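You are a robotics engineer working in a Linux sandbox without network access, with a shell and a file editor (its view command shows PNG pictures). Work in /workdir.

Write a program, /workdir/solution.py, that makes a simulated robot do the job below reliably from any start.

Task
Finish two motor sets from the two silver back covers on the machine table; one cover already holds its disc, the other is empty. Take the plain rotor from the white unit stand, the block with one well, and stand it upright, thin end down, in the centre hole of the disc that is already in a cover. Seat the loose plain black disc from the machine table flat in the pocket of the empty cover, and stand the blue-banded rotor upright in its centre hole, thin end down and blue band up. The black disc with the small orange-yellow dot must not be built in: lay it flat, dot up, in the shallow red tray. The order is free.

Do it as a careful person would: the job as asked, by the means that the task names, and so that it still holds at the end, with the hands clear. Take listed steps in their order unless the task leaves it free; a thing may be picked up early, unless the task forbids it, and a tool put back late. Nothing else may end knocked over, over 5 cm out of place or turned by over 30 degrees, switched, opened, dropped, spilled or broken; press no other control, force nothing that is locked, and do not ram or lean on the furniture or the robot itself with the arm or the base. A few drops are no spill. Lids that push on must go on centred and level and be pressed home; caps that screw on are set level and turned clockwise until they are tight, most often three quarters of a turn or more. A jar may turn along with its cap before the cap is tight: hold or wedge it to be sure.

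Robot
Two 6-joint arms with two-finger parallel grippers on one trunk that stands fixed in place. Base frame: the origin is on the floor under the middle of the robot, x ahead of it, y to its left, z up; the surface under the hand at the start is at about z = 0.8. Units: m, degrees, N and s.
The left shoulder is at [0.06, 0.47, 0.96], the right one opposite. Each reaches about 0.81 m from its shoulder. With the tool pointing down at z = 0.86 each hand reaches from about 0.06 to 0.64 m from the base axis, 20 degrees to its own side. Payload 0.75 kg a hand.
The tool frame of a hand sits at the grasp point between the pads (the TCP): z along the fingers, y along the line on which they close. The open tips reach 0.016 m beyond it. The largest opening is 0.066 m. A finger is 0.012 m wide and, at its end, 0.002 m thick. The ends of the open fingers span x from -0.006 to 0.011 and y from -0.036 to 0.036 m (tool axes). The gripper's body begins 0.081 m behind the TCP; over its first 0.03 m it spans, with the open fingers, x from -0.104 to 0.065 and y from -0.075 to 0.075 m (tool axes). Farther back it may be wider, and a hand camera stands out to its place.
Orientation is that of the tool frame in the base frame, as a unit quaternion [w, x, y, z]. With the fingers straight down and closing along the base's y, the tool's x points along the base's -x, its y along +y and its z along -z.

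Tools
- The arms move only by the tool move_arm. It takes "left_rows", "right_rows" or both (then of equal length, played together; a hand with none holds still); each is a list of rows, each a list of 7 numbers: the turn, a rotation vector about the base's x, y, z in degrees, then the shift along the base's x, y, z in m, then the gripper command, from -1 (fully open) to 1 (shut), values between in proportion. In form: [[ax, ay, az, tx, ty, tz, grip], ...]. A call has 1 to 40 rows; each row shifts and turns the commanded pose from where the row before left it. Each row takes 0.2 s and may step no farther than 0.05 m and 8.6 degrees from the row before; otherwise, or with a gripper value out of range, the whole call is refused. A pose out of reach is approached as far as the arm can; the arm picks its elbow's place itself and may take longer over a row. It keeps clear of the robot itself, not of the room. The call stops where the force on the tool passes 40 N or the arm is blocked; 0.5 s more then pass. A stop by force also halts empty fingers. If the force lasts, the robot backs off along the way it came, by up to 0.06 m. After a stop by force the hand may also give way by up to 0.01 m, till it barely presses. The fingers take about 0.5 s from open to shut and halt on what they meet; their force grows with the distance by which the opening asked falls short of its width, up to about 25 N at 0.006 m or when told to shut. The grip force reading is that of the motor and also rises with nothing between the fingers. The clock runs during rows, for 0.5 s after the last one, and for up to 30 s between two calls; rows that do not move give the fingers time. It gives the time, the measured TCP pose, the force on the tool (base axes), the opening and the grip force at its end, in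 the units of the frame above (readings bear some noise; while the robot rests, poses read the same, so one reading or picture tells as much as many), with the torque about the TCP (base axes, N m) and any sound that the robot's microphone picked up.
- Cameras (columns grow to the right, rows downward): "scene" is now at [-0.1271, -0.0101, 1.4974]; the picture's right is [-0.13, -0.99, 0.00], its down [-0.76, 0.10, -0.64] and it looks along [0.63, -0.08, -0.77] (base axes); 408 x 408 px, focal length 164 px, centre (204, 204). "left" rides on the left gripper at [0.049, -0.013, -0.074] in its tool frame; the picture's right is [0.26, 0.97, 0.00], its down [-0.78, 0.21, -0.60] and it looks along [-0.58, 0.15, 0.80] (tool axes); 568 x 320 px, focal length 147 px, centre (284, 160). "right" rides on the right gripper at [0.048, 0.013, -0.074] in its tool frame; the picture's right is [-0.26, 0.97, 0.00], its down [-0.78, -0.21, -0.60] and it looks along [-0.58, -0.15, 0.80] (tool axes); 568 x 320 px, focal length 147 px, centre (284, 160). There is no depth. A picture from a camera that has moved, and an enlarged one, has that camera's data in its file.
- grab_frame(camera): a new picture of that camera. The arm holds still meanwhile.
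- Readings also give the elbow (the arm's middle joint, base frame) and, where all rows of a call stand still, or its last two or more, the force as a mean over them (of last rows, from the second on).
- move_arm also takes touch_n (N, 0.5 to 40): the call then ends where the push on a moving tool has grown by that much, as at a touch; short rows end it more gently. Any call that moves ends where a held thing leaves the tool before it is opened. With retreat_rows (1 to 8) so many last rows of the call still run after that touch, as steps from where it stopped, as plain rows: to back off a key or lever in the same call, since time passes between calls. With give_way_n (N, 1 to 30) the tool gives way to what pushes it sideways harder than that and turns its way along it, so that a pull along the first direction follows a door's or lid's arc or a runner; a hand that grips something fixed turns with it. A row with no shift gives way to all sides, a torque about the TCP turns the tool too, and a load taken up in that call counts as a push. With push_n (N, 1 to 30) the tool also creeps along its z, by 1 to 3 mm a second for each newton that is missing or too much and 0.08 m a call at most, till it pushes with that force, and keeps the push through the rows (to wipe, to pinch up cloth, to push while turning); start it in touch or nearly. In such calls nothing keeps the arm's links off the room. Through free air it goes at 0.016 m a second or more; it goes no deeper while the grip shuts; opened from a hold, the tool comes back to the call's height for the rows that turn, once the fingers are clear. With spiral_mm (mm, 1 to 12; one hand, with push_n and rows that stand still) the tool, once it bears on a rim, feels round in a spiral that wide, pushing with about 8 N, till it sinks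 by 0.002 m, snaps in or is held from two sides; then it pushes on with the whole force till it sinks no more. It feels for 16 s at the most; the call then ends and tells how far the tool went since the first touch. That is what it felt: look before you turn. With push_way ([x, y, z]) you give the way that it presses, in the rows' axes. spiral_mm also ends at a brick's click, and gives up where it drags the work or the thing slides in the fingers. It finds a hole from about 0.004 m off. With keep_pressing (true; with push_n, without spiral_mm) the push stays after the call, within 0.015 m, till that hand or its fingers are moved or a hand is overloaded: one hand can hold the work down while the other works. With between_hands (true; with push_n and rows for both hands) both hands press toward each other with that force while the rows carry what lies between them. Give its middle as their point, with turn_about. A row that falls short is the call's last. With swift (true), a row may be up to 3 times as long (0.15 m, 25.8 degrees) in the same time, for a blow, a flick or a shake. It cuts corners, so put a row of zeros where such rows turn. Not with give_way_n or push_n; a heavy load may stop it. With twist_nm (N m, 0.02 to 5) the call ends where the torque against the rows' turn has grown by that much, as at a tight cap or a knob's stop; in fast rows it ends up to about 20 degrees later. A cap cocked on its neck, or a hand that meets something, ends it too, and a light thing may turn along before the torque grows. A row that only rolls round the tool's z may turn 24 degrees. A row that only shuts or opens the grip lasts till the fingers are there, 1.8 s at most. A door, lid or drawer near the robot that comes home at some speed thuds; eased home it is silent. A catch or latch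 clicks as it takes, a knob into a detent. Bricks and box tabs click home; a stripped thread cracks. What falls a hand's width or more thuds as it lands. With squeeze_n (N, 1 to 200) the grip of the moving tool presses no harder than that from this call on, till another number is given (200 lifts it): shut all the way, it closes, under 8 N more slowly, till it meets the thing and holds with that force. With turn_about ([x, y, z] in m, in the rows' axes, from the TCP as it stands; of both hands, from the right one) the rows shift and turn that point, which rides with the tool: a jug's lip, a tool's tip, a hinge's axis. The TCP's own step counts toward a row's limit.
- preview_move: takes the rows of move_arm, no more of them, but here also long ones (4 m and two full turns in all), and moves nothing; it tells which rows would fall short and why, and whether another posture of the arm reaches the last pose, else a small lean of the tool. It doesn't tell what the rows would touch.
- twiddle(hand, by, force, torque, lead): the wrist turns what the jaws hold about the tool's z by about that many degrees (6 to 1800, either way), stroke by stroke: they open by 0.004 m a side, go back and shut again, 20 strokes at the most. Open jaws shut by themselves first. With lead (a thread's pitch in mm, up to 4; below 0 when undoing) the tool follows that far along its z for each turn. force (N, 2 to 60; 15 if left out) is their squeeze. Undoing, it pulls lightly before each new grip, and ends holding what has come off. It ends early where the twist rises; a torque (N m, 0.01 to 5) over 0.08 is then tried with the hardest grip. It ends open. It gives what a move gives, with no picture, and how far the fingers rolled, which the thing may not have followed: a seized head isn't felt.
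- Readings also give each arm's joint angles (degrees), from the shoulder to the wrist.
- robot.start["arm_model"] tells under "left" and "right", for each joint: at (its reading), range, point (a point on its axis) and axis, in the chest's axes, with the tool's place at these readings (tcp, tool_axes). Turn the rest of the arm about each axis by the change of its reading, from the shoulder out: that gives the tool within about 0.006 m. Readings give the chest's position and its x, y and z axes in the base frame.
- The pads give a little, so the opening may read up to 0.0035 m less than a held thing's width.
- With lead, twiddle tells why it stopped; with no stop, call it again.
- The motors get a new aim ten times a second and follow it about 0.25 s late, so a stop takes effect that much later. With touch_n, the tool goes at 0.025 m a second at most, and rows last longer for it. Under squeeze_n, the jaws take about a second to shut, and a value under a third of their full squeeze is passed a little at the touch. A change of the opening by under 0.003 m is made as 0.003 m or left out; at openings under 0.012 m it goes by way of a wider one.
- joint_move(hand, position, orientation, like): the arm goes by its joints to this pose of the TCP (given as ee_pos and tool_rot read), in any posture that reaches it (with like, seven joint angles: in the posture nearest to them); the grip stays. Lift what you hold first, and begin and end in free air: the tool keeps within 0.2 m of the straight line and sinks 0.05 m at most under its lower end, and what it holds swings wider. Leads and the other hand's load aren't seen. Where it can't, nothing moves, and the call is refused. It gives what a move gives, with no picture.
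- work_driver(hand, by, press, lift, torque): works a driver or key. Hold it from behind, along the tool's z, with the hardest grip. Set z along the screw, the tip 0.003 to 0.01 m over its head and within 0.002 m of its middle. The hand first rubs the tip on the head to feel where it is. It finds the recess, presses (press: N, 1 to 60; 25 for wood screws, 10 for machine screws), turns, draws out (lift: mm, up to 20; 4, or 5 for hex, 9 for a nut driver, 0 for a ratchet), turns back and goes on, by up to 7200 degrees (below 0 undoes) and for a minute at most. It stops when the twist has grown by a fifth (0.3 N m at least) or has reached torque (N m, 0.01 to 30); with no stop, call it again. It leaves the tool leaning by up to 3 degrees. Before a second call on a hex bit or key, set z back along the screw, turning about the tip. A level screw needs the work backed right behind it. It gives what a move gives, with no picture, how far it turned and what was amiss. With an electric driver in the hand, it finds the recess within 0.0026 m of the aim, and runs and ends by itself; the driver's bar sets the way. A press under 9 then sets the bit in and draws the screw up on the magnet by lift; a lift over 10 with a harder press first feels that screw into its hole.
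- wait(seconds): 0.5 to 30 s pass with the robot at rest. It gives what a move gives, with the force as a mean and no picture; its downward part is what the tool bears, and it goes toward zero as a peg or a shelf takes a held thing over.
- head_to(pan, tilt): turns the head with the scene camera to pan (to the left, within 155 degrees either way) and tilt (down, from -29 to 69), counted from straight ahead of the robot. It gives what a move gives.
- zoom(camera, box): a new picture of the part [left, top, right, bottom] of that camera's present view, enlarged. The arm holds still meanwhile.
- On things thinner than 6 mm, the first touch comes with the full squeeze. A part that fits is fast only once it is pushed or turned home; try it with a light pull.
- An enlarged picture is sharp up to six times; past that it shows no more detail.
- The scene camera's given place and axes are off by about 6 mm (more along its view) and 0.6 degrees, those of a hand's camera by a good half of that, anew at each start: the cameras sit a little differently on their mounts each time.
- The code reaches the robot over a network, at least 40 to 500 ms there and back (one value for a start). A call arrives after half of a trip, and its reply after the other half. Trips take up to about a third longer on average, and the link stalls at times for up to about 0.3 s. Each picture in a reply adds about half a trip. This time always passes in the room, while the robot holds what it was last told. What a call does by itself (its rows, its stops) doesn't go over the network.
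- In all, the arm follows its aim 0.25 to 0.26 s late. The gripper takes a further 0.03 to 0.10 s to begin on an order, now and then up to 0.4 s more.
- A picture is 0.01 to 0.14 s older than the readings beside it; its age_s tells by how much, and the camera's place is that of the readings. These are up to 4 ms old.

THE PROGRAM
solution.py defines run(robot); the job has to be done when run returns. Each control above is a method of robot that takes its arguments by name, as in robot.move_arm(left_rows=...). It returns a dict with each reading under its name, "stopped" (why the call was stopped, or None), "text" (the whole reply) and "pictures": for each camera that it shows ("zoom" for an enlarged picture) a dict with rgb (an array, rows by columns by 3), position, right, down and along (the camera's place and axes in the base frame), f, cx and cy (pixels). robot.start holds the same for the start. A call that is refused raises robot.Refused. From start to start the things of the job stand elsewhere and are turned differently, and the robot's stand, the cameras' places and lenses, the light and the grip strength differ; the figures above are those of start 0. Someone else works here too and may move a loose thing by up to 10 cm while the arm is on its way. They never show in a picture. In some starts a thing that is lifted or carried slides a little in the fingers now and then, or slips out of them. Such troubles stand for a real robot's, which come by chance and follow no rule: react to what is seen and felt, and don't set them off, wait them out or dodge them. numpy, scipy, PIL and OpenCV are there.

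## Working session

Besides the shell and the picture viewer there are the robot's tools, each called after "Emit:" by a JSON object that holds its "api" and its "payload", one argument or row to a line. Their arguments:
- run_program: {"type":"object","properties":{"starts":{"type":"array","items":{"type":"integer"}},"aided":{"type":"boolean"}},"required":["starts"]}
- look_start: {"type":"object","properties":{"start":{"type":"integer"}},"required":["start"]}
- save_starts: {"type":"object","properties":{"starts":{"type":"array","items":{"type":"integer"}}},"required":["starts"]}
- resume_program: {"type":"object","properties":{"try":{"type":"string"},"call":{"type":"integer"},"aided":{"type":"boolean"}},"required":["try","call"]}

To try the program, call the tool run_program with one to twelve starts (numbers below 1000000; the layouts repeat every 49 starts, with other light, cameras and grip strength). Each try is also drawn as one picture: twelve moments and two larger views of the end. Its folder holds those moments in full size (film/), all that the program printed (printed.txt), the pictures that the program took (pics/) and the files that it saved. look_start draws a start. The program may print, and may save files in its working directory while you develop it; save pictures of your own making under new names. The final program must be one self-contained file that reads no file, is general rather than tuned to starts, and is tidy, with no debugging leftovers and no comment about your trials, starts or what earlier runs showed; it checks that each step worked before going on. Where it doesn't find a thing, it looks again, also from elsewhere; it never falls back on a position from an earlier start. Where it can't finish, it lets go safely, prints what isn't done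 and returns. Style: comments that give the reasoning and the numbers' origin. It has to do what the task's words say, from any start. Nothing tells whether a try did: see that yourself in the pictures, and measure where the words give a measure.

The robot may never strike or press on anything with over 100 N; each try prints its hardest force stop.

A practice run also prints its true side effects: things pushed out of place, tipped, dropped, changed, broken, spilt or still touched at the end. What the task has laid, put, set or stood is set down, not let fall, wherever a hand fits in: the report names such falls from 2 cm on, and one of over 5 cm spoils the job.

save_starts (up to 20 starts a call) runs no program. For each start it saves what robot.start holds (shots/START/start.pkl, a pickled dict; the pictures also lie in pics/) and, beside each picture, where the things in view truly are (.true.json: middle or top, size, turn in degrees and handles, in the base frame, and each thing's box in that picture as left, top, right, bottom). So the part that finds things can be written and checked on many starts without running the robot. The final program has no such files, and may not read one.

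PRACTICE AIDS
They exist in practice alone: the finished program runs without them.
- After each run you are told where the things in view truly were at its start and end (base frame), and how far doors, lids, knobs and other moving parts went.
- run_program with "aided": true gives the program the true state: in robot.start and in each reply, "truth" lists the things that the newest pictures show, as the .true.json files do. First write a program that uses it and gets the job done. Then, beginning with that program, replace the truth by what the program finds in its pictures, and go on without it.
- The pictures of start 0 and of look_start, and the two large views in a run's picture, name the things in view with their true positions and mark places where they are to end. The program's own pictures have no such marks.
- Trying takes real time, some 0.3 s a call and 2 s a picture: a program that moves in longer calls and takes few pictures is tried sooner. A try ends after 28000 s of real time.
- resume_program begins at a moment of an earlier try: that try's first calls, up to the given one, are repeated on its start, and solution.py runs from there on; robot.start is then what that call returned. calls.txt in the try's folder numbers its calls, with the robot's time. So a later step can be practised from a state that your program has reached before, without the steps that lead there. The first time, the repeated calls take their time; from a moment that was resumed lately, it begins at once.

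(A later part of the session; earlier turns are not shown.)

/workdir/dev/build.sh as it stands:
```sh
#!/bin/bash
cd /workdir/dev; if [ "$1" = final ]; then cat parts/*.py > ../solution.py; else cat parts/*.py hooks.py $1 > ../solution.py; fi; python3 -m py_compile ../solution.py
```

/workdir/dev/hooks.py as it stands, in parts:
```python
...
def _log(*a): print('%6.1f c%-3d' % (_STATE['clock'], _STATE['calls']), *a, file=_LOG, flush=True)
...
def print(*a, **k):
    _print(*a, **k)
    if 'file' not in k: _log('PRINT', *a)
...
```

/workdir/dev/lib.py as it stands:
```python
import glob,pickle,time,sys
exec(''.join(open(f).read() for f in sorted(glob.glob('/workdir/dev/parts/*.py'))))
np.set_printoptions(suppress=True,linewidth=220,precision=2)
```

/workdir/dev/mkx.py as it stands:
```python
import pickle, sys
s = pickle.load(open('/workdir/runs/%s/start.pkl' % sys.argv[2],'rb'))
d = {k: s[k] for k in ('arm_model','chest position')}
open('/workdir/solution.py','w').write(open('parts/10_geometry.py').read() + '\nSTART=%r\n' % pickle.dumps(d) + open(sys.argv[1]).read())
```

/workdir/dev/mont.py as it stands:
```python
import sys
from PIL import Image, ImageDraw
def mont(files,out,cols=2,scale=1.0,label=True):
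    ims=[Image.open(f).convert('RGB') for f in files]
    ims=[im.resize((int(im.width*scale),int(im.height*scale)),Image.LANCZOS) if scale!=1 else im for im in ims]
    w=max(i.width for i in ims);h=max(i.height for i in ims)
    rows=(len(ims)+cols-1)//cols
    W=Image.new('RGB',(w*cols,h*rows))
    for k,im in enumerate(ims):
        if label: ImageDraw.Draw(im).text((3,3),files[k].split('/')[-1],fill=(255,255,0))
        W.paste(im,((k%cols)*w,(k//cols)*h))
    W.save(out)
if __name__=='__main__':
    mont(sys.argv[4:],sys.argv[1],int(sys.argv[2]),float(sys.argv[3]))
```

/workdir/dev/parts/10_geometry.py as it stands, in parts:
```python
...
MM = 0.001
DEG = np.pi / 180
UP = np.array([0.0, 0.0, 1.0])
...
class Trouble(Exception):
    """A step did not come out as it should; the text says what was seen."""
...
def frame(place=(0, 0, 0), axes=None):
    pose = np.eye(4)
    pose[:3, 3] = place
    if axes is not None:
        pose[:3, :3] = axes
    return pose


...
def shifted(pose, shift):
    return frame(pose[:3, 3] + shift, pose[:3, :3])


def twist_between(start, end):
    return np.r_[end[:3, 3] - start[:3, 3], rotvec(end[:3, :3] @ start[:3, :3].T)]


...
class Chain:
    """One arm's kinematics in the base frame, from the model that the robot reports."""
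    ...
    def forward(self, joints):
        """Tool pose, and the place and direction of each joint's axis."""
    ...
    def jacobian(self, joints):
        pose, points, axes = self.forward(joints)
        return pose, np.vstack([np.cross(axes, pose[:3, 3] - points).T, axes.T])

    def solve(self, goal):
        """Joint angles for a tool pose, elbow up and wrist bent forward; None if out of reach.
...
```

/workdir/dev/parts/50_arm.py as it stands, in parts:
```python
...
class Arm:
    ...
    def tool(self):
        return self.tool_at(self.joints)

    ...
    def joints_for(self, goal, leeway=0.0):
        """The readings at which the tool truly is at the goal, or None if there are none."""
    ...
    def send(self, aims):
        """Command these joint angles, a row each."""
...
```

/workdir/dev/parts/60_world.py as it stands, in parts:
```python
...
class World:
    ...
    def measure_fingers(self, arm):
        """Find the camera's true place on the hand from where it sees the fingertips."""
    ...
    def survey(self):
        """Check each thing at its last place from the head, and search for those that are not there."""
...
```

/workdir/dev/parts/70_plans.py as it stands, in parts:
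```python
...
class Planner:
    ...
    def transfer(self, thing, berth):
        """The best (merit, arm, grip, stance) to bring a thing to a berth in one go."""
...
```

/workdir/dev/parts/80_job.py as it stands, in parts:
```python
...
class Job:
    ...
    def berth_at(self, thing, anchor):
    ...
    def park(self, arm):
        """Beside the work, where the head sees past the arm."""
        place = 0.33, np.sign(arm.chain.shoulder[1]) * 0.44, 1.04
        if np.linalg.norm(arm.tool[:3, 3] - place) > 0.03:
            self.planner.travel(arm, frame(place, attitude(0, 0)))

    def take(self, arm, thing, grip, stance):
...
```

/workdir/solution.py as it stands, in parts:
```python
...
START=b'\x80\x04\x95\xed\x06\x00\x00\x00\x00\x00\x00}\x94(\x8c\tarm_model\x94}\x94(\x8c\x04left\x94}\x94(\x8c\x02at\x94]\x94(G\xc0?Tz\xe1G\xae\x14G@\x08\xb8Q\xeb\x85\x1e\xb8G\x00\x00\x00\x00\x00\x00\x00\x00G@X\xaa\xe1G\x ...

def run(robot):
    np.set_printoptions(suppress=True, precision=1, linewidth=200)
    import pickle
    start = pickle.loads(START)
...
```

```bash
cd /workdir; cat runs/015_start1/log.txt | sed 's/  */ /g; s/\[ /[/g'
```

```text
z 963.4 F [2.9, -1.7, -1.0] tau [-0.6 0.6 -0.3] q [38. 38.4 60.5 38.7 59.5 -62.7] lead [0. -13.4 -3.5 -0.7 1.5 2.7] STOP
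z 966.1 F [1.7, -1.0, -1.8] tau [-0.4 1.1 0.3] q [38. 38.5 59.9 38.4 60. -61.6] lead [0. -11.5 -2.9 -0.4 1. 1.6] STOP
down
z 965.1 F [1.4, -0.7, -0.5] tau [-0.4 0.3 -0.1] q [38. 38.5 59.6 37.7 60.3 -61. ] lead [0. -9.5 -2.6 0.3 0.7 1. ] STOP
z 982.7 F [1.7, -1.6, -1.2] tau [-0.1 0.8 0.1] q [38. 38.6 56.6 37.2 61.5 -59.6] lead [0. -7.6 0.4 0.8 -0.5 -0.4] STOP
z 983.2 F [16.5, -13.2, -19.3] tau [-2.1 12.4 3.7] q [38.2 38.6 56.5 37.2 61.2 -59.4] lead [-0.2 -5.6 0.5 0.8 -0.2 -0.6] None
z 982.8 F [29.4, -22.2, -5.9] tau [-4.4 4.5 -4.2] q [38.2 38.5 56.8 37.5 60.9 -59.6] lead [-0.2 -3.5 0.2 0.5 0.1 -0.4] None
up
z 986.2 F [14.3, -12.6, -19.2] tau [-1.4 12.3 4.1] q [38.2 38.5 56.3 37.6 61.4 -59.5] lead [-0.2 -5.5 0.7 0.4 -0.4 -0.5] None
z 984.1 F [1.9, -0.9, -2.4] tau [-0.5 1.5 0.6] q [38.2 38.4 56.6 37.2 61.5 -59.5] lead [-0.2 -7.4 0.4 0.8 -0.5 -0.5] STOP
z 980.8 F [1.4, -1.8, -2.9] tau [0.1 1.8 0.7] q [38.2 38.5 56.9 36.8 61.4 -59.7] lead [-0.2 -9.5 0.1 1.2 -0.4 -0.3] STOP
z 973.3 F [1.6, -1.1, -1.3] tau [-0.3 0.8 0.1] q [38.2 38.6 57.8 36.4 61.2 -59.8] lead [-0.2 -11.6 -0.8 1.6 -0.2 -0.2] STOP
z 963.5 F [-2.3, 2.6, -2.5] tau [-0. 1.5 1.6] q [38.2 38.6 59.3 35.9 60.7 -60.1] lead [-0.2 -13.6 -2.3 2.1 0.3 0.1] STOP
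z 956.5 F [1.7, -1.4, -0.4] tau [-0.2 0.2 -0.3] q [38.2 38.5 60.4 35.9 60.6 -60.8] lead [-0.2 -15.5 -3.4 2.1 0.4 0.8] STOP
z 948.5 F [1.0, 0.1, -1.3] tau [-0.5 0.8 0.3] q [37.9 38.5 61.8 36.2 60.4 -61.5] lead [0.1 -17.5 -4.8 1.8 0.6 1.5] STOP
z 939.7 F [1.5, -0.4, -1.9] tau [-0.5 1.1 0.4] q [38.2 38.5 63.1 35.8 60.1 -61.7] lead [-0.2 -19.5 -6.1 2.2 0.9 1.7] STOP
z 934.2 F [-16.6, 13.4, -3.3] tau [2. 2.4 6.4] q [38.2 32.1 74.8 36.5 58.8 -62.4] lead [-0.2 -31.1 20.2 1.5 2.2 2.4] STOP
down
z 1046.0 F [14.5, -12.5, -6.2] tau [-1.6 4.5 -1.7] q [38. 6.4 93.7 37.4 60.7 -60. ] lead [0. -3.4 1.3 0.6 0.3 0. ] None
z 1045.6 F [-6.2, 4.1, -9.0] tau [1.1 3.5 4.8] q [38. 6.3 93.8 37.4 61. -59.9] lead [0. -1.3 1.2 0.6 0. -0.1] None
z 1031.7 F [-5.8, 5.4, -7.4] tau [0.5 2.8 4.4] q [38.1 8. 93.8 37.4 61. -59.9] lead [-0.1 -1. 1.2 0.6 0. -0.1] None
z 1016.7 F [-1.6, 0.9, -2.8] tau [0.3 1.2 1.4] q [38.1 9.9 93.7 37.3 61. -59.8] lead [-0.1 -0.9 1.3 0.7 0. -0.2] None
up
z 1016.4 F [6.9, -7.3, -8.8] tau [-0.4 4.6 0.8] q [38.1 9.9 93.8 37.4 61.1 -59.9] lead [-0.1 -2.9 1.2 0.6 -0.1 -0.1] None
z 1029.5 F [11.8, -8.2, -9.4] tau [-1.9 5.3 0.2] q [38.1 8.1 93.9 37.2 61.1 -59.6] lead [-0.1 -3.1 1.1 0.8 -0.1 -0.4] None
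z 1045.7 F [9.4, -8.7, -10.4] tau [-0.9 5.8 1.2] q [38.1 6.1 94. 37.2 61. -59.8] lead [-0.1 -3.1 1. 0.8 0. -0.2] None
z 1058.0 F [3.3, -4.9, -15.2] tau [0.2 7.5 4.5] q [38.1 4.5 94. 37.3 61.3 -59.8] lead [-0.1 -3.5 1. 0.7 -0.3 -0.2] None
z 1076.4 F [2.6, -4.5, -14.4] tau [0.4 7. 4.6] q [38.1 2.1 94. 37. 61.3 -59.5] lead [-0.1 -3.1 1. 1. -0.3 -0.5] None
z 1090.7 F [2.0, -1.7, -15.4] tau [-0.2 7.2 5.5] q [38.1 0.5 93.8 37.2 61.4 -59.8] lead [-0.1 -3.5 1.2 0.8 -0.4 -0.2] None
z 1106.6 F [2.1, -2.8, -15.9] tau [0. 7.5 5.7] q [38.1 -1.6 93.8 37.2 61.5 -59.8] lead [-0.1 -3.4 1.2 0.8 -0.5 -0.2] None
z 1122.6 F [7.2, -4.2, -8.9] tau [-1.4 5.2 2.4] q [38. -3.6 93.7 37.3 61.6 -59.8] lead [0. -3.4 1.3 0.7 -0.6 -0.2] None
z 1112.4 F [12.5, -8.1, -2.5] tau [-2.1 3.2 -1.3] q [38.1 -16.2 108.2 37.4 61.2 -59.8] lead [-0.1 -2.8 1.8 0.6 -0.2 -0.2] None
down
z 1109.1 F [-1.7, 2.4, -6.4] tau [-0. 1.9 2.9] q [38.1 -16.3 108.7 37.2 61.2 -59.8] lead [-0.1 -0.7 1.3 0.8 -0.2 -0.2] None
z 1095.8 F [-6.2, 3.0, -9.2] tau [1.3 2.5 4.7] q [38.2 -14.2 108.7 37.2 61.4 -59.8] lead [-0.2 -0.8 1.3 0.8 -0.4 -0.2] None
z 1084.6 F [-0.8, 0.6, -0.6] tau [0.1 0.1 0.4] q [38.2 -12.7 108.9 37.2 61.3 -59.8] lead [-0.2 -0.3 1.1 0.8 -0.3 -0.2] None
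z 1071.3 F [-3.6, 4.6, -6.7] tau [0.1 1.9 3.6] q [38.2 -10.6 108.8 37.2 61.3 -59.4] lead [-0.2 -0.4 1.2 0.8 -0.3 -0.6] None
up
z 1070.3 F [10.2, -5.9, -7.9] tau [-1.9 4.3 0.7] q [38.2 -10.6 108.9 37.1 61.2 -59.4] lead [-0.2 -2.4 1.1 0.9 -0.2 -0.6] None
z 1082.1 F [4.1, -2.8, -14.5] tau [-0.6 6. 4.6] q [38.3 -12.4 108.9 37. 61.2 -59.4] lead [-0.3 -2.6 1.1 1. -0.2 -0.6] None
z 1094.7 F [3.1, -6.0, -12.5] tau [0.4 5.4 3.7] q [38.3 -14.3 108.9 37.1 61.2 -59.7] lead [-0.3 -2.7 1.1 0.9 -0.2 -0.3] None
z 1107.4 F [2.0, -4.7, -14.0] tau [0.4 5.7 4.7] q [38.2 -16.3 108.9 37.2 61.3 -59.8] lead [-0.2 -2.7 1.1 0.8 -0.3 -0.2] None
z 1121.6 F [6.1, -6.5, -8.9] tau [-0.5 4.6 2.3] q [38.3 -18.6 108.9 37.1 61.3 -59.5] lead [-0.3 -2.4 1.1 0.9 -0.3 -0.5] None
z 1132.6 F [3.6, -5.4, -9.8] tau [0. 4.5 3.1] q [38.3 -20.4 108.9 37.2 61.3 -59.9] lead [-0.3 -2.6 1.1 0.8 -0.3 -0.1] None
z 1144.9 F [3.7, -2.3, -12.7] tau [-0.6 5.2 4.6] q [38.3 -22.4 108.9 37.2 61.2 -59.6] lead [-0.3 -2.6 1.1 0.8 -0.2 -0.4] None
z 1156.4 F [2.5, -5.1, -11.8] tau [0.3 5. 4.3] q [38.2 -24.3 108.9 37.3 61.2 -59.8] lead [-0.2 -2.7 1.1 0.7 -0.2 -0.2] None
```

```bash
cd /workdir/dev; tail -3 ../runs/015_start1/calls.txt; cat > x_lift.py <<'EOF'

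def run(robot):
    np.set_printoptions(suppress=True, precision=1, linewidth=200)
    import pickle
    start = pickle.loads(START)
    ch = Chain(start, 'left')
    def pose(r):
        w,x,y,z = r['left_tool_rot']; return frame(r['left_ee_pos'], Rotation.from_quat([x,y,z,w]).as_matrix())
    r = robot.wait(seconds=0.5); S = dict(cmd=pose(r)); grip = 1 if r['left_gripper_width'] < 0.045 else -0.64
    def rep(r, q, quiet=False):
        qq = np.array(r['left_joint angles'])[Chain.JOINTS]
        if r['stopped']: S['cmd'] = pose(r)
        J = ch.jacobian(qq*DEG)[1]
        if not quiet or r['stopped']: print('z %.0f lever %.0f' % (r['left_ee_pos'][2]*1e3, -J[2,1]*1e3), 'F', r['left_ft_force'], 'tau', (J[:3].T @ r['left_ft_force'])[1:3], 'q', qq[1:5], 'lead', (q - qq)[1:5], r['stopped'] and 'STOP', file=log)
        return qq
    def go(q, quiet=False):
        goal = ch.pose(np.array(q)*DEG); step = twist_between(S['cmd'], goal); n = int(max(np.linalg.norm(step[:3])/0.02, np.linalg.norm(step[3:])/(4*DEG)))+1
        r = robot.move_arm(left_rows=[[*(step[3:]/n/DEG).tolist(), *(step[:3]/n).tolist(), grip]]*n); S['cmd'] = goal
        return rep(r, q, quiet)
    log = open('log.txt', 'w')
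    base = np.array([58, -10., 100, 0, 50, -60])
    P = ch.pose(base*DEG); x,y,z,w = Rotation.from_matrix(P[:3,:3]).as_quat()
    r = robot.joint_move(hand='left', position=P[:3,3].tolist(), orientation=[w,x,y,z]); S['cmd'] = P; rep(r, base)
    for el, pitch in ((75, 25), (45, 70), (75, 75)):
        print('elbow', el, file=log)
        q = base.copy(); q[1] = 0; q[2] = el; q[4] = pitch; go(q, True)
        for sh in (5, 15, 22, 26, 30, 33):
            q[1] = sh; a = go(q)
            q[1] = a[1] - 5.5; b = go(q)
            if a[1] - b[1] < 0.3: break
        q[1] = b[1] - 4; q[4] = 100; go(q); q[2] += 10; go(q); q[1] -= 10; go(q); go(base)
    log.close()
EOF
python3 mkx.py x_lift.py 011_start1
```

```text
85 125.1 s move_arm
86 126.2 s move_arm
87 127.2 s move_arm
```

Emit:
{"api": "resume_program", "payload": {
  "try": "015_start1",
  "call": 87
}}

```text
start 1: the program ran to its end; ended at 214 s after 45 calls; force stops 13, the hardest at 40 N; side effects: rotor is still touched; picture: runs/016_start1/film.png
truly, at the start (base frame, m): rotor middle [0.477, 0.015, 0.912], turned -90.0 degrees; inertia disc bore top [0.415, 0.18, 0.798], turned -102.0 degrees; inertia disc middle [0.308, -0.147, 0.804], turned 114.0 degrees; back cover pocket top [0.461, -0.1, 0.813], turned 173.0 degrees; blue banded rotor middle [0.455, -0.302, 0.82], turned -90.0 degrees; inertia disc bore top [0.308, -0.147, 0.785], turned -63.0 degrees; test disc middle [0.323, 0.053, 0.806], turned 171.0 degrees; red reject tray top [0.742, -0.263, 0.803], turned 2.0 degrees; bench scale middle [0.41, -0.5, 0.809], turned -90.0 degrees; back cover middle [0.461, -0.1, 0.812], turned 175.0 degrees; arbor press ram middle [0.66, -0.5, 1.123], slid to 0.0 (shut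 0.0, open 0.039); bench scale tare button middle [0.324, -0.555, 0.819], slid to -0.0 (shut 0.0, open 0.002); top drawer middle [0.436, 0.576, 0.637], slid to 0.0 (shut 0.0, open 0.34); white unit stand middle [0.477, 0.015, 0.834], turned -90.0 degrees; arbor press lever middle [0.666, -0.545, 1.228], turned to -0.0 degrees (shut 0.0, open 90.0); green rack middle [0.595, -0.04, 0.811], turned -90.0 degrees
truly, at the end (base frame, m): rotor middle [0.287, 0.093, 1.114], turned -102.0 degrees; inertia disc bore top [0.415, 0.18, 0.798], turned -102.0 degrees; inertia disc middle [0.308, -0.147, 0.804], turned 114.0 degrees; back cover pocket top [0.461, -0.1, 0.813], turned 173.0 degrees; blue banded rotor middle [0.455, -0.302, 0.82], turned -90.0 degrees; inertia disc bore top [0.308, -0.147, 0.785], turned -63.0 degrees; test disc middle [0.323, 0.053, 0.806], turned 171.0 degrees; red reject tray top [0.742, -0.263, 0.803], turned 2.0 degrees; bench scale tare button middle [0.324, -0.555, 0.819], slid to -0.0 (shut 0.0, open 0.002); bench scale middle [0.41, -0.5, 0.809], turned -90.0 degrees; inertia disc middle [0.415, 0.18, 0.817], turned -90.0 degrees; back cover middle [0.415, 0.18, 0.812], turned -90.0 degrees; gauge measure button middle [0.345, -0.718, 0.842], slid to -0.0 (shut 0.0, open 0.004); white unit stand middle [0.475, 0.016, 0.834], turned -90.0 degrees; arbor press ram middle [0.66, -0.5, 1.123], slid to 0.0 (shut 0.0, open 0.039); gauge probe middle [0.4, -0.794, 0.955], slid to -0.0 (shut 0.0, open 0.06)
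truly, parts that move: arbor press ram slides from 0 (shut) to 39 (open) mm: 0 at the start, 0 to 0 on the way, 0 at the end; bench scale tare button slides from 0 (shut) to 2 (open) mm: -0 at the start, -0 to -0 on the way, -0 at the end; top drawer slides from 0 (shut) to 340 (open) mm: 0 at the start, 0 to 0 on the way, 0 at the end; arbor press lever turns from 0 (shut) to 90 (open) degrees: -0 at the start, -0 to -0 on the way, -0 at the end; press power switch turns from 0 (shut) to 90 (open) degrees: 90 at the start, 90 to 90 on the way, 90 at the end; gauge measure button slides from 0 (shut) to 4 (open) mm: -0 at the start, -0 to -0 on the way, -0 at the end; gauge probe slides from 0 (shut) to 60 (open) mm: -0 at the start, -0 to -0 on the way, -0 at the end
```

```bash
cd /workdir; cat runs/016_start1/log.txt | sed 's/  */ /g; s/\[ /[/g'
```

```text
z 1096 lever 431 F [-6.5, 11.8, -13.3] tau [3.9 7.9] q [-9.3 101.3 0.1 50.7] lead [-0.7 -1.3 -0.1 -0.7] None
elbow 75
z 1232 lever 578 F [-6.1, 7.8, -7.9] tau [1.9 4. ] q [6.1 75.9 -0.3 26. ] lead [-1.1 -0.9 0.3 -1. ] None
z 1249 lever 570 F [5.8, -10.0, -6.8] tau [7.2 3.3] q [4.4 76. 0.7 25.8] lead [-3.8 -1. -0.7 -0.8] None
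z 1122 lever 614 F [-10.8, 16.2, -13.7] tau [5.3 8.7] q [15.7 77.4 -0.4 25.1] lead [-0.7 -2.4 0.4 -0.1] None
z 1144 lever 609 F [2.8, -5.1, -14.7] tau [10. 6.5] q [13.8 77.2 0.4 25.2] lead [-3.6 -2.2 -0.4 -0.2] None
z 1048 lever 631 F [-10.9, 18.4, -10.2] tau [4.5 8.2] q [23. 76.5 -0.2 25.6] lead [-1. -1.5 0.2 -0.6] None
z 1050 lever 632 F [10.9, -19.6, -15.2] tau [11.6 3.3] q [23.1 76.2 0.5 25.8] lead [-5.6 -1.2 -0.5 -0.8] None
z 1029 lever 616 F [-0.2, 0.5, -1.4] tau [0.8 0.7] q [23.2 76.1 0.5 33.3] lead [-4.1 -1.1 -0.5 66.7] STOP
z 968 lever 369 F [8.3, -13.4, -8.4] tau [3.2 -2.2] q [19.5 84.4 -0.2 99.4] lead [-0.4 0.6 0.2 0.6] None
z 1028 lever 362 F [1.0, -2.5, -14.7] tau [5.5 3.1] q [10.6 83.6 -0.1 100.5] lead [-1.5 1.4 0.1 -0.5] None
z 1104 lever 442 F [9.3, -15.1, -0.4] tau [2.7 -2.7] q [-7.9 98.9 0.4 50.4] lead [-2.1 1.1 -0.4 -0.4] None
elbow 45
z 1349 lever 497 F [-7.7, 12.9, -22.4] tau [5.3 7.5] q [7.3 41.6 -0.2 70.5] lead [-2.3 3.4 0.2 -0.5] None
z 1357 lever 492 F [11.8, -18.9, 18.8] tau [-0.4 -5.2] q [6.4 41.7 -0.1 70.4] lead [-4.6 3.3 0.1 -0.4] None
z 1254 lever 554 F [-10.4, 14.0, -21.4] tau [6.7 8.4] q [16.4 43.3 0.3 70.1] lead [-1.4 1.7 -0.3 -0.1] None
z 1267 lever 551 F [3.6, -4.2, -12.9] tau [8.8 5.5] q [15.8 42.3 0.1 70.2] lead [-4.9 2.7 -0.1 -0.2] None
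z 1186 lever 584 F [-4.2, 5.7, -6.7] tau [2.3 3. ] q [22.5 44.7 -0.2 69.3] lead [-0.5 0.3 0.2 0.7] None
z 1206 lever 578 F [3.2, -3.7, -15.4] tau [10.1 6.3] q [21.3 43.4 0. 70. ] lead [-4.3 1.6 0. 0. ] None
z 1148 lever 598 F [0.9, -2.2, 0.4] tau [0.2 -0.3] q [26.6 43.8 0.1 69.9] lead [-0.6 1.2 -0.1 0.1] None
z 1162 lever 594 F [9.7, -14.7, -4.2] tau [6. 1.] q [25.6 43.4 0. 70.1] lead [-4.5 1.6 0. -0.1] None
z 1100 lever 609 F [-8.3, 15.2, -12.6] tau [5.2 6.6] q [30.4 45.1 -0.2 69.2] lead [-0.4 -0.1 0.2 0.8] None
z 1107 lever 609 F [12.5, -17.6, -11.8] tau [10.4 3. ] q [30.4 44. -0.1 69.8] lead [-5.5 1. 0.1 0.2] None
z 1085 lever 513 F [17.2, -26.6, 2.7] tau [2.6 -4.2] q [29.8 42.3 0. 100.1] lead [-3.4 2.7 0. -0.1] None
z 1032 lever 487 F [16.7, -26.6, 1.1] tau [1.7 -5.4] q [29.1 53.5 -0.2 99.9] lead [-2.7 1.5 0.2 0.1] None
z 1113 lever 468 F [2.1, -3.3, -14.5] tau [7.4 4.1] q [19.6 53.2 -0.2 100.2] lead [-3.2 1.8 0.2 -0.2] None
z 1105 lever 444 F [9.4, -14.7, -0.9] tau [2.9 -2.4] q [-7.6 98.5 -0.3 50.4] lead [-2.4 1.5 0.3 -0.4] None
elbow 75
z 1132 lever 468 F [-1.4, 2.0, -3.9] tau [1.4 1.8] q [5. 73.9 -0.1 74.9] lead [0. 1.1 0.1 0.1] None
z 1154 lever 460 F [1.6, -2.1, -15.0] tau [7.4 5.6] q [2.3 73.9 -0.2 74.8] lead [-2.8 1.1 0.2 0.2] None
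z 1047 lever 486 F [-6.0, 9.5, -8.8] tau [3.3 5.2] q [14.3 75.1 -0.1 74.8] lead [0.7 -0.1 0.1 0.2] None
z 1075 lever 482 F [2.3, -3.3, -14.1] tau [7.3 4.5] q [11.3 74.7 -0.2 74.8] lead [-2.5 0.3 0.2 0.2] None
z 990 lever 493 F [-1.5, 1.1, -2.8] tau [1.3 1.3] q [20.8 75.3 -0.1 74.7] lead [1.2 -0.3 0.1 0.3] None
z 1022 lever 490 F [2.4, -1.9, -17.0] tau [8.5 5.2] q [17.2 75.3 -0.1 74.7] lead [-1.9 -0.3 0.1 0.3] None
z 954 lever 492 F [-3.1, 6.3, -4.9] tau [2.5 3.3] q [24.4 76.3 -0.1 73.9] lead [1.6 -1.3 0.1 1.1] None
z 988 lever 491 F [2.0, -1.0, -15.3] tau [7.6 4.6] q [20.6 76. -0.2 74.2] lead [-1.7 -1. 0.2 0.8] None
z 919 lever 488 F [-5.1, 7.7, -6.0] tau [3.3 4.3] q [28.1 76.9 -0.1 73.7] lead [1.9 -1.9 0.1 1.3] None
z 957 lever 491 F [0.7, -1.9, -17.4] tau [8.5 5. ] q [23.9 76.5 -0.1 73.9] lead [-1.3 -1.5 0.1 1.1] None
z 894 lever 486 F [-1.3, 0.2, -1.8] tau [0.9 0.8] q [31.2 76.7 -0.1 73.7] lead [1.8 -1.7 0.1 1.3] None
z 930 lever 492 F [1.6, -1.3, -17.1] tau [8.4 4.6] q [27.5 75.9 -0.2 74.1] lead [-1.8 -0.9 0.2 0.9] None
z 969 lever 410 F [3.1, -5.0, -14.2] tau [5.9 1.9] q [24.6 75. -0.2 99.4] lead [-1.1 0. 0.2 0.6] None
z 939 lever 365 F [10.7, -17.8, -9.2] tau [2.9 -3.9] q [23.8 84.8 -0.2 99.7] lead [-0.3 0.2 0.2 0.3] None
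z 1000 lever 363 F [3.0, -3.4, -14.2] tau [5.3 2.2] q [14.2 84.9 -0.2 99.9] lead [-0.7 0.1 0.2 0.1] None
z 1106 lever 442 F [7.9, -14.4, 0.2] tau [2.3 -2.7] q [-7.9 98.4 0.1 50.9] lead [-2.1 1.6 -0.1 -0.9] None
```

```bash
cd /workdir/dev; cat > t11.py <<'EOF'
from lib import *
import pickle, re
np.set_printoptions(suppress=True, precision=3, linewidth=200)
s = pickle.load(open('/workdir/runs/011_start1/start.pkl','rb'))
ch = Chain(s, 'left')
print(ch.points - ch.points[1], ch.tool[:3,3]-ch.points[1], np.linalg.norm(np.diff(np.vstack([ch.points[1:], ch.tool[:3,3]]), axis=0), axis=1))
def torque(q, load):
    P, pts, ax = ch.forward(np.array(q)*DEG)
    sh, el, wr, tcp = pts[1], pts[2], pts[4], P[:3,3]
    z = P[:3,2]
    ms = [(0.79, sh + 0.74*(el-sh)), (0.32, el + 0.35*(wr-el)), (0.415, el+0.84*(wr-el)), (0.115, wr+0.047*z), (0.42, wr+0.1*z), (0.17, wr+0.15*z)]
    t = lambda j, ms: sum(np.cross(p - pts[j], [0,0,-9.81*m]) @ ax[j] for m, p in ms)
    return t(1, ms), t(1, [(load, tcp)]), t(2, ms[1:]), t(2, [(load, tcp)])
for tag, q in [('stuck', [38,38.6,75.7,53.3,43.8,-83]), ('stuck', [38,38.5,57,38,61,-60]), ('stuck', [38,38.5,63.1,35.8,60.1,-60]), ('moved?', [38,38.5,74.8,36.5,58.8,-62]), ('moved?', [38,32.1,74.8,36.5,58.8,-62]),
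   ('stuck', [58,23,76.2,0,25.8,-60]), ('stuck', [58,30.4,44,0,70,-60]), ('3.9', [58,26,43.4,0,70,-60]), ('3.8', [58,22,43.4,0,70,-60]), ('3.5', [58,16,42.3,0,70,-60]), ('2.3', [58,7,41.7,0,70,-60]),
   ('2.9', [58,15,77,0,25,-60]), ('2.7', [58,5,76,0,26,-60]), ('2.8', [58,4,74,0,75,-60]), ('3.2', [58,13,75,0,75,-60]), ('3.1', [58,19,75,0,75,-60]), ('3.3', [58,22,76,0,74,-60]), ('3.2', [58,26,76,0,74,-60]), ('3.6', [58,29,76,0,74,-60]),
   ('2.3', [38,6,94,37,61,-60]), ('2.2', [38,-15,109,37,61,-60])]:
    t = torque(q, 0.65); print(tag, q, np.array(t), 'sum %.1f' % (t[0]+t[1]))
for tag, q in [('2.95', [28,37,47.4,51,58,-88]), ('2.45', [28,7,99.5,51,58,-88]), ('1.85', [28,-13,109,51,58,-88])]:
    t = torque(q, 0); print(tag, q, np.array(t), 'sum %.1f' % (t[0]+t[1]))
EOF
python3 t11.py
```

```text
[[ 0.     0.    -0.048]
 [ 0.     0.     0.   ]
 [ 0.065  0.039  0.296]
 [ 0.232  0.141  0.256]
 [ 0.316  0.192  0.235]
 [ 0.312  0.19   0.131]] [0.309 0.189 0.036] [0.306 0.2   0.1   0.105 0.095]
stuck [38, 38.6, 75.7, 53.3, 43.8, -83] [8.118 3.855 3.476 2.365] sum 12.0
stuck [38, 38.5, 57, 38, 61, -60] [8.348 3.923 3.713 2.435] sum 12.3
stuck [38, 38.5, 63.1, 35.8, 60.1, -60] [8.244 3.804 3.609 2.316] sum 12.0
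moved? [38, 38.5, 74.8, 36.5, 58.8, -62] [7.932 3.505 3.297 2.017] sum 11.4
moved? [38, 32.1, 74.8, 36.5, 58.8, -62] [7.663 3.546 3.494 2.208] sum 11.2
stuck [58, 23, 76.2, 0, 25.8, -60] [7.389 4.029 3.972 2.932] sum 11.4
stuck [58, 30.4, 44, 0, 70, -60] [7.756 3.88  3.721 2.585] sum 11.6
3.9 [58, 26, 43.4, 0, 70, -60] [7.352 3.8   3.677 2.62 ] sum 11.2
3.8 [58, 22, 43.4, 0, 70, -60] [6.951 3.703 3.622 2.634] sum 10.7
3.5 [58, 16, 42.3, 0, 70, -60] [6.26  3.52  3.481 2.628] sum 9.8
2.3 [58, 7, 41.7, 0, 70, -60] [5.105 3.165 3.205 2.555] sum 8.3
2.9 [58, 15, 77, 0, 25, -60] [6.75  3.909 4.066 3.047] sum 10.7
2.7 [58, 5, 76, 0, 26, -60] [5.77  3.653 4.073 3.108] sum 9.4
2.8 [58, 4, 74, 0, 75, -60] [5.276 2.962 3.681 2.45 ] sum 8.2
3.2 [58, 13, 75, 0, 75, -60] [6.131 3.085 3.638 2.285] sum 9.2
3.1 [58, 19, 75, 0, 75, -60] [6.617 3.134 3.559 2.152] sum 9.8
3.3 [58, 22, 76, 0, 74, -60] [6.826 3.141 3.497 2.072] sum 10.0
3.2 [58, 26, 76, 0, 74, -60] [7.081 3.14  3.406 1.961] sum 10.2
3.6 [58, 29, 76, 0, 74, -60] [7.25  3.13  3.326 1.871] sum 10.4
2.3 [38, 6, 94, 37, 61, -60] [5.432 2.916 3.634 2.338] sum 8.3
2.2 [38, -15, 109, 37, 61, -60] [3.333 2.334 3.734 2.463] sum 5.7
2.95 [28, 37, 47.4, 51, 58, -88] [8.359 0.    3.829 0.   ] sum 8.4
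2.45 [28, 7, 99.5, 51, 58, -88] [5.444 0.    3.545 0.   ] sum 5.4
1.85 [28, -13, 109, 51, 58, -88] [3.56  0.    3.749 0.   ] sum 3.6
```

```bash
cd /workdir/dev; cat > x_fric.py <<'EOF'

def _wander(arm, data, load, centres, rng, n):
    for c in centres:
        q = np.array(c, float) * DEG
        if arm.side == 'right': q *= [-1, 1, 1, -1, 1, -1]
        for k in range(n + 1):
            a = q + (rng.choice([-1, 1], 6) * rng.uniform(0.3, 1, 6) * [2, 4, 3, 3, 3, 3] * DEG if k else 0)
            before = arm.joints.copy(); c0 = arm.chain.solve(arm.command)
            m = int(np.abs(a - c0).max() / (3 * DEG)) + 1
            arm.send([c0 + (a - c0) * (i + 1) / m for i in range(m)])
            data.append((arm.side, load, before, a, arm.joints.copy(), _STATE['last'][arm.side + '_ft_force']))
            pickle.dump(data, open('fric.pkl', 'wb'))

def _job_run(self):
    world = self.world; rng = np.random.default_rng(1); data = []
    for arm in world.arms: self.park(arm)
    world.survey()
    right, left = world.arms
    C = [(10, -10, 100, 0, 60, 0), (25, 5, 85, 40, 50, -60), (25, 15, 75, -40, 60, 40), (25, 18, 60, 0, 30, 0), (20, 0, 95, 80, 70, -90), (20, 10, 70, 20, 90, 0)]
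    _wander(right, data, 0, C + [(25, 28, 45, 0, 60, 0), (10, -10, 100, 0, 60, 0)], rng, 5); self.park(right)
    _wander(left, data, 0, C + [(25, 28, 45, 0, 60, 0), (10, -10, 100, 0, 60, 0)], rng, 5); self.park(left)
    world.measure_fingers(left)
    thing = world.plain_rotor
    merit, arm, grip, stance = self.planner.transfer(thing, self.berth_at(thing, world.built_in_disc))
    line = Arm.line
    def nolift(s, goal, *a, **k):
        if not s.held: return line(s, goal, *a, **k)
        c0 = s.chain.solve(s.command)
        up = s.joints_for(shifted(s.tool, 70 * MM * UP)) - s.joints; up[1] = -3.5 * DEG
        s.send([c0 + up * (i + 1) / 12 for i in range(12)])
        c0 = s.chain.solve(s.command); _log('lifted', s.tool[:3, 3], s.joints / DEG)
        s.send([c0 + np.array([0, 0, -4, 0, 30, 0]) * DEG * (i + 1) / 10 for i in range(10)])
        _log('tucked', s.tool[:3, 3], s.joints / DEG)
        c0 = s.chain.solve(s.command)
        s.send([c0 + np.array([0, -20, 0, 0, 0, 0]) * DEG * (i + 1) / 12 for i in range(12)])
        _log('raised', s.tool[:3, 3], s.joints / DEG)
        _wander(s, data, 1, [c for c in C if c[1] != 18] + [(25, 10, 60, 0, 50, 0), (40, 20, 80, 60, 60, -80)], rng, 6)
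        raise Trouble('done')
    Arm.line = nolift
    self.take(arm, thing, grip, stance)
Job.run = _job_run
EOF
./build.sh x_fric.py
```

```text
(no output)
```

Emit:
{"api": "run_program", "payload": {
  "starts": [1],
  "aided": true
}}

```text
start 1: the program ran to its end; ended at 246 s after 125 calls; force stops 1, the hardest at 40 N; side effects: rotor is still touched; picture: runs/017_start1/film.png
truly, at the start (base frame, m): rotor middle [0.477, 0.015, 0.912], turned -90.0 degrees; inertia disc bore top [0.415, 0.18, 0.798], turned -102.0 degrees; inertia disc middle [0.308, -0.147, 0.804], turned 114.0 degrees; back cover pocket top [0.461, -0.1, 0.813], turned 173.0 degrees; blue banded rotor middle [0.455, -0.302, 0.82], turned -90.0 degrees; inertia disc bore top [0.308, -0.147, 0.785], turned -63.0 degrees; test disc middle [0.323, 0.053, 0.806], turned 171.0 degrees; red reject tray top [0.742, -0.263, 0.803], turned 2.0 degrees; bench scale middle [0.41, -0.5, 0.809], turned -90.0 degrees; back cover middle [0.461, -0.1, 0.812], turned 175.0 degrees; arbor press ram middle [0.66, -0.5, 1.123], slid to 0.0 (shut 0.0, open 0.039); bench scale tare button middle [0.324, -0.555, 0.819], slid to -0.0 (shut 0.0, open 0.002); top drawer middle [0.436, 0.576, 0.637], slid to 0.0 (shut 0.0, open 0.34); white unit stand middle [0.477, 0.015, 0.834], turned -90.0 degrees; arbor press lever middle [0.666, -0.545, 1.228], turned to -0.0 degrees (shut 0.0, open 90.0); green rack middle [0.595, -0.04, 0.811], turned -90.0 degrees
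truly, at the end (base frame, m): rotor middle [0.423, 0.087, 0.978], turned -70.0 degrees; inertia disc bore top [0.415, 0.18, 0.798], turned -102.0 degrees; inertia disc middle [0.308, -0.147, 0.804], turned 114.0 degrees; back cover pocket top [0.461, -0.1, 0.813], turned 173.0 degrees; blue banded rotor middle [0.455, -0.302, 0.82], turned -90.0 degrees; inertia disc bore top [0.308, -0.147, 0.785], turned -63.0 degrees; test disc middle [0.323, 0.053, 0.806], turned 171.0 degrees; red reject tray top [0.742, -0.263, 0.803], turned 2.0 degrees; white unit stand middle [0.477, 0.015, 0.834], turned -90.0 degrees; inertia disc middle [0.415, 0.18, 0.817], turned -90.0 degrees; back cover middle [0.415, 0.18, 0.812], turned -90.0 degrees; press power switch middle [0.576, 0.2, 0.844], turned to 90.0 degrees (shut 0.0, open 90.0); red emergency stop middle [0.615, 0.145, 0.858], slid to 0.0 (shut 0.0, open 0.008); bench scale tare button middle [0.324, -0.555, 0.819], slid to -0.0 (shut 0.0, open 0.002); bench scale middle [0.41, -0.5, 0.809], turned -90.0 degrees; back cover middle [0.461, -0.1, 0.812], turned 175.0 degrees
truly, parts that move: arbor press ram slides from 0 (shut) to 39 (open) mm: 0 at the start, 0 to 0 on the way, 0 at the end; bench scale tare button slides from 0 (shut) to 2 (open) mm: -0 at the start, -0 to -0 on the way, -0 at the end; top drawer slides from 0 (shut) to 340 (open) mm: 0 at the start, 0 to 0 on the way, 0 at the end; arbor press lever turns from 0 (shut) to 90 (open) degrees: -0 at the start, -0 to -0 on the way, -0 at the end; gauge measure button slides from 0 (shut) to 4 (open) mm: -0 at the start, -0 to -0 on the way, -0 at the end; gauge probe slides from 0 (shut) to 60 (open) mm: -0 at the start, -0 to -0 on the way, -0 at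 the end; press power switch turns from 0 (shut) to 90 (open) degrees: 90 at the start, 90 to 90 on the way, 90 at the end; index button slides from 0 (shut) to 4 (open) mm: -0 at the start, -0 to -0 on the way, -0 at the end
CRASH <run_path>.Trouble: the left arm stopped: stopped in row 10 (left hand): the force on the tool passed its limit at 40 N (the readings are from after the stop); the commanded pose is now the measured one
```

```bash
cd /workdir; tail -22 runs/017_start1/log.txt | sed 's/  */ /g; s/\[ /[/g' | cut -c1-200; python3 dev/mont.py /tmp/m.png 2 1 runs/013_start1/l1.png runs/013_start1/l6.png
```

```text
 File "solution.py", line 1492, in run
 try: _run(_Robot(robot))
 ~~~~^^^^^^^^^^^^^^^
 File "solution.py", line 1422, in run
 Job(robot).run()
 ~~~~~~~~~~~~~~^^
 File "solution.py", line 1534, in _job_run
 self.take(arm, thing, grip, stance)
 ~~~~~~~~~^^^^^^^^^^^^^^^^^^^^^^^^^^
 File "solution.py", line 1472, in new
 r = old(self, *a, **k)
 File "solution.py", line 1326, in take
 arm.line(shifted(arm.tool, (55 if not is_disc(thing) else 35) * MM * UP), step=5 * MM)
 ~~~~~~~~^^^^^^^^^^^^^^^^^^^^^^^^^^^^^^^^^^^^^^^^^^^^^^^^^^^^^^^^^^^^^^^^^^^^^^^^^^^^^^
 File "solution.py", line 1526, in nolift
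 s.send([c0 + np.array([0, 0, -4, 0, 30, 0]) * DEG * (i + 1) / 10 for i in range(10)])
 ~~~~~~^^^^^^^^^^^^^^^^^^^^^^^^^^^^^^^^^^^^^^^^^^^^^^^^^^^^^^^^^^^^^^^^^^^^^^^^^^^^^^^
 File "solution.py", line 771, in send
 raise Trouble(f"the {self.side} arm stopped: {reply['stopped']}")
<run_path>.Trouble: the left arm stopped: stopped in row 10 (left hand): the force on the tool passed its limit at 40 N (the readings are from after the stop); the commanded pose is now the measured o

 245.7 c125 END real 194 cpu 21
```

View /tmp/m.png

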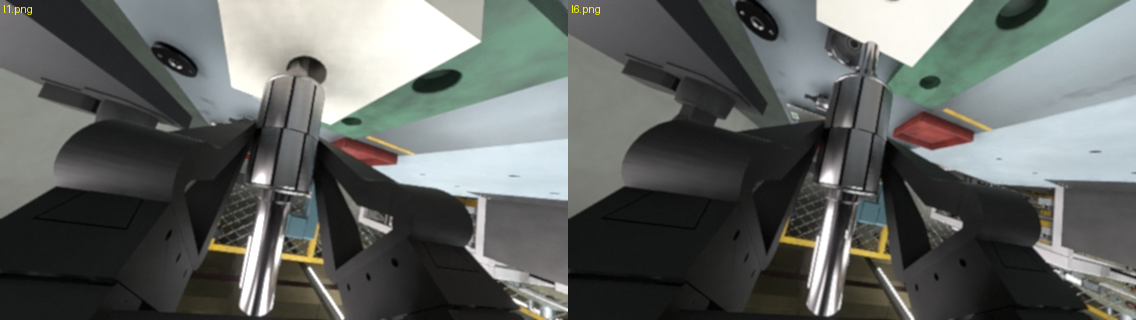

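```bash
cd /workdir; grep -n "lifted\|tucked\|raised\|travel left\|HELD" runs/017_start1/log.txt | sed 's/  */ /g; s/\[ /[/g' | cut -c1-200; cd dev; cat > t12.py <<'EOF'
from lib import *
import pickle, sys
np.set_printoptions(suppress=True, precision=3, linewidth=200)
def torques(ch, q, load):
    P, pts, ax = ch.forward(q)
    sh, el, wr, tcp = pts[1], pts[2], pts[4], P[:3,3]
    z = P[:3,2]
    ms = [(0.79, sh + 0.74*(el-sh), 1), (0.74, el + 0.63*(wr-el), 2), (0.7, wr+0.104*z, 5)]
    t = lambda ms: np.array([sum(np.cross(p - pts[j], [0,0,-9.81*m]) @ ax[j] for m, p, k in ms if k >= j) for j in range(6)])
    return t(ms), t([(load, tcp, 5)])
if __name__ == '__main__':
  for run in sys.argv[1:]:
    s = pickle.load(open('/workdir/runs/%s/start.pkl' % run,'rb'))
    D = pickle.load(open('/workdir/runs/%s/fric.pkl' % run,'rb'))
    for side in ('right', 'left'):
        ch = Chain(s, side); d = [x for x in D if x[0] == side]
        if not d: continue
        T = np.array([torques(ch, x[4], 0.65*x[1]) for x in d]); lead = np.array([x[3]-x[4] for x in d])/DEG; mv = np.array([x[4]-x[2] for x in d])/DEG
        for j in range(6):
            m = np.abs(mv[:, j]) > 0.7; sg = np.sign(mv[m, j]); ta, tl = T[m, 0, j], T[m, 1, j]
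            A = np.c_[np.ones(m.sum()), ta, tl, sg, sg*np.abs(ta+tl)]
            c = np.linalg.solve(A.T@A + 1e-2*np.eye(5), A.T@lead[m, j]); r = lead[m, j] - A@c
            print(side, j, m.sum(), 'const, arm, load, play, play/Nm', c, 'rms %.2f' % r.std(), 'arm torque', ta.min().round(1), ta.max().round(1))
EOF
python3 t12.py 017_start1
```

```text
2: 8.7 c2 travel left to [330. 440. 1040.] miss [0.8 0.1 2. 0.4 -0.2 0. ] q [6.6 -16.3 110.7 -0.4 85.5 6.6] zero [0. 0. 0. 0. 0. 0.]
13: 212.8 c109 travel left to [330. 440. 1040.] miss [1.4 0.3 1.1 0.5 -0.2 0. ] q [6.6 -16.2 110.8 -0.5 85.3 6.6] zero [0. 0. 0. 0. 0. 0.]
17: 224.8 c112 travel left to [404.4 -8. 971.2] miss [2.8 5. -13.8 2.8 1.1 0.1] q [68.8 47.7 48.3 -50.2 84.3 89.2] zero [0. 0. 0. 0. 0. 0.]
28: 238.8 c123 v006 left plain rotor HELD ok f171 sup 0.79 n 58 sur 0.7 err [4.2 -5.1 -0.5] tilt 1.4/0 true [0.477, 0.015, 0.912] 0.2s
29: 242.6 c124 lifted [0.5 0. 1. ] [62.3 57.6 30. -52.4 87. 80.7]
right 0 37 const, arm, load, play, play/Nm [0.312 0.    0.    0.129 0.   ] rms 0.24 arm torque 0.0 0.0
right 1 29 const, arm, load, play, play/Nm [ 0.901 -0.307  0.     0.412  0.142] rms 0.24 arm torque 3.7 7.8
right 2 33 const, arm, load, play, play/Nm [ 1.83  -0.517  0.     1.464 -0.292] rms 0.50 arm torque 3.5 4.1
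right 3 42 const, arm, load, play, play/Nm [-0.792  1.506  0.     0.257  0.032] rms 0.48 arm torque -0.4 0.7
right 4 37 const, arm, load, play, play/Nm [ 0.179 -0.439  0.     0.521 -0.663] rms 0.45 arm torque -0.1 0.7
right 5 37 const, arm, load, play, play/Nm [ 0.707 -0.046  0.     0.176 -0.011] rms 0.53 arm torque -0.0 0.0
left 0 31 const, arm, load, play, play/Nm [-0.127  0.     0.     0.182  0.   ] rms 0.17 arm torque 0.0 0.0
left 1 34 const, arm, load, play, play/Nm [ 0.791 -0.323  0.    -0.269  0.235] rms 0.26 arm torque 3.7 8.0
left 2 37 const, arm, load, play, play/Nm [ 0.299 -0.061  0.     1.72  -0.371] rms 0.61 arm torque 3.5 4.1
left 3 34 const, arm, load, play, play/Nm [0.676 1.447 0.    0.282 0.   ] rms 0.39 arm torque -0.7 0.4
left 4 35 const, arm, load, play, play/Nm [ 0.184 -0.408  0.     0.391 -0.354] rms 0.38 arm torque -0.1 0.7
left 5 34 const, arm, load, play, play/Nm [-0.503  0.173  0.     0.265  0.017] rms 0.40 arm torque -0.0 0.0
```

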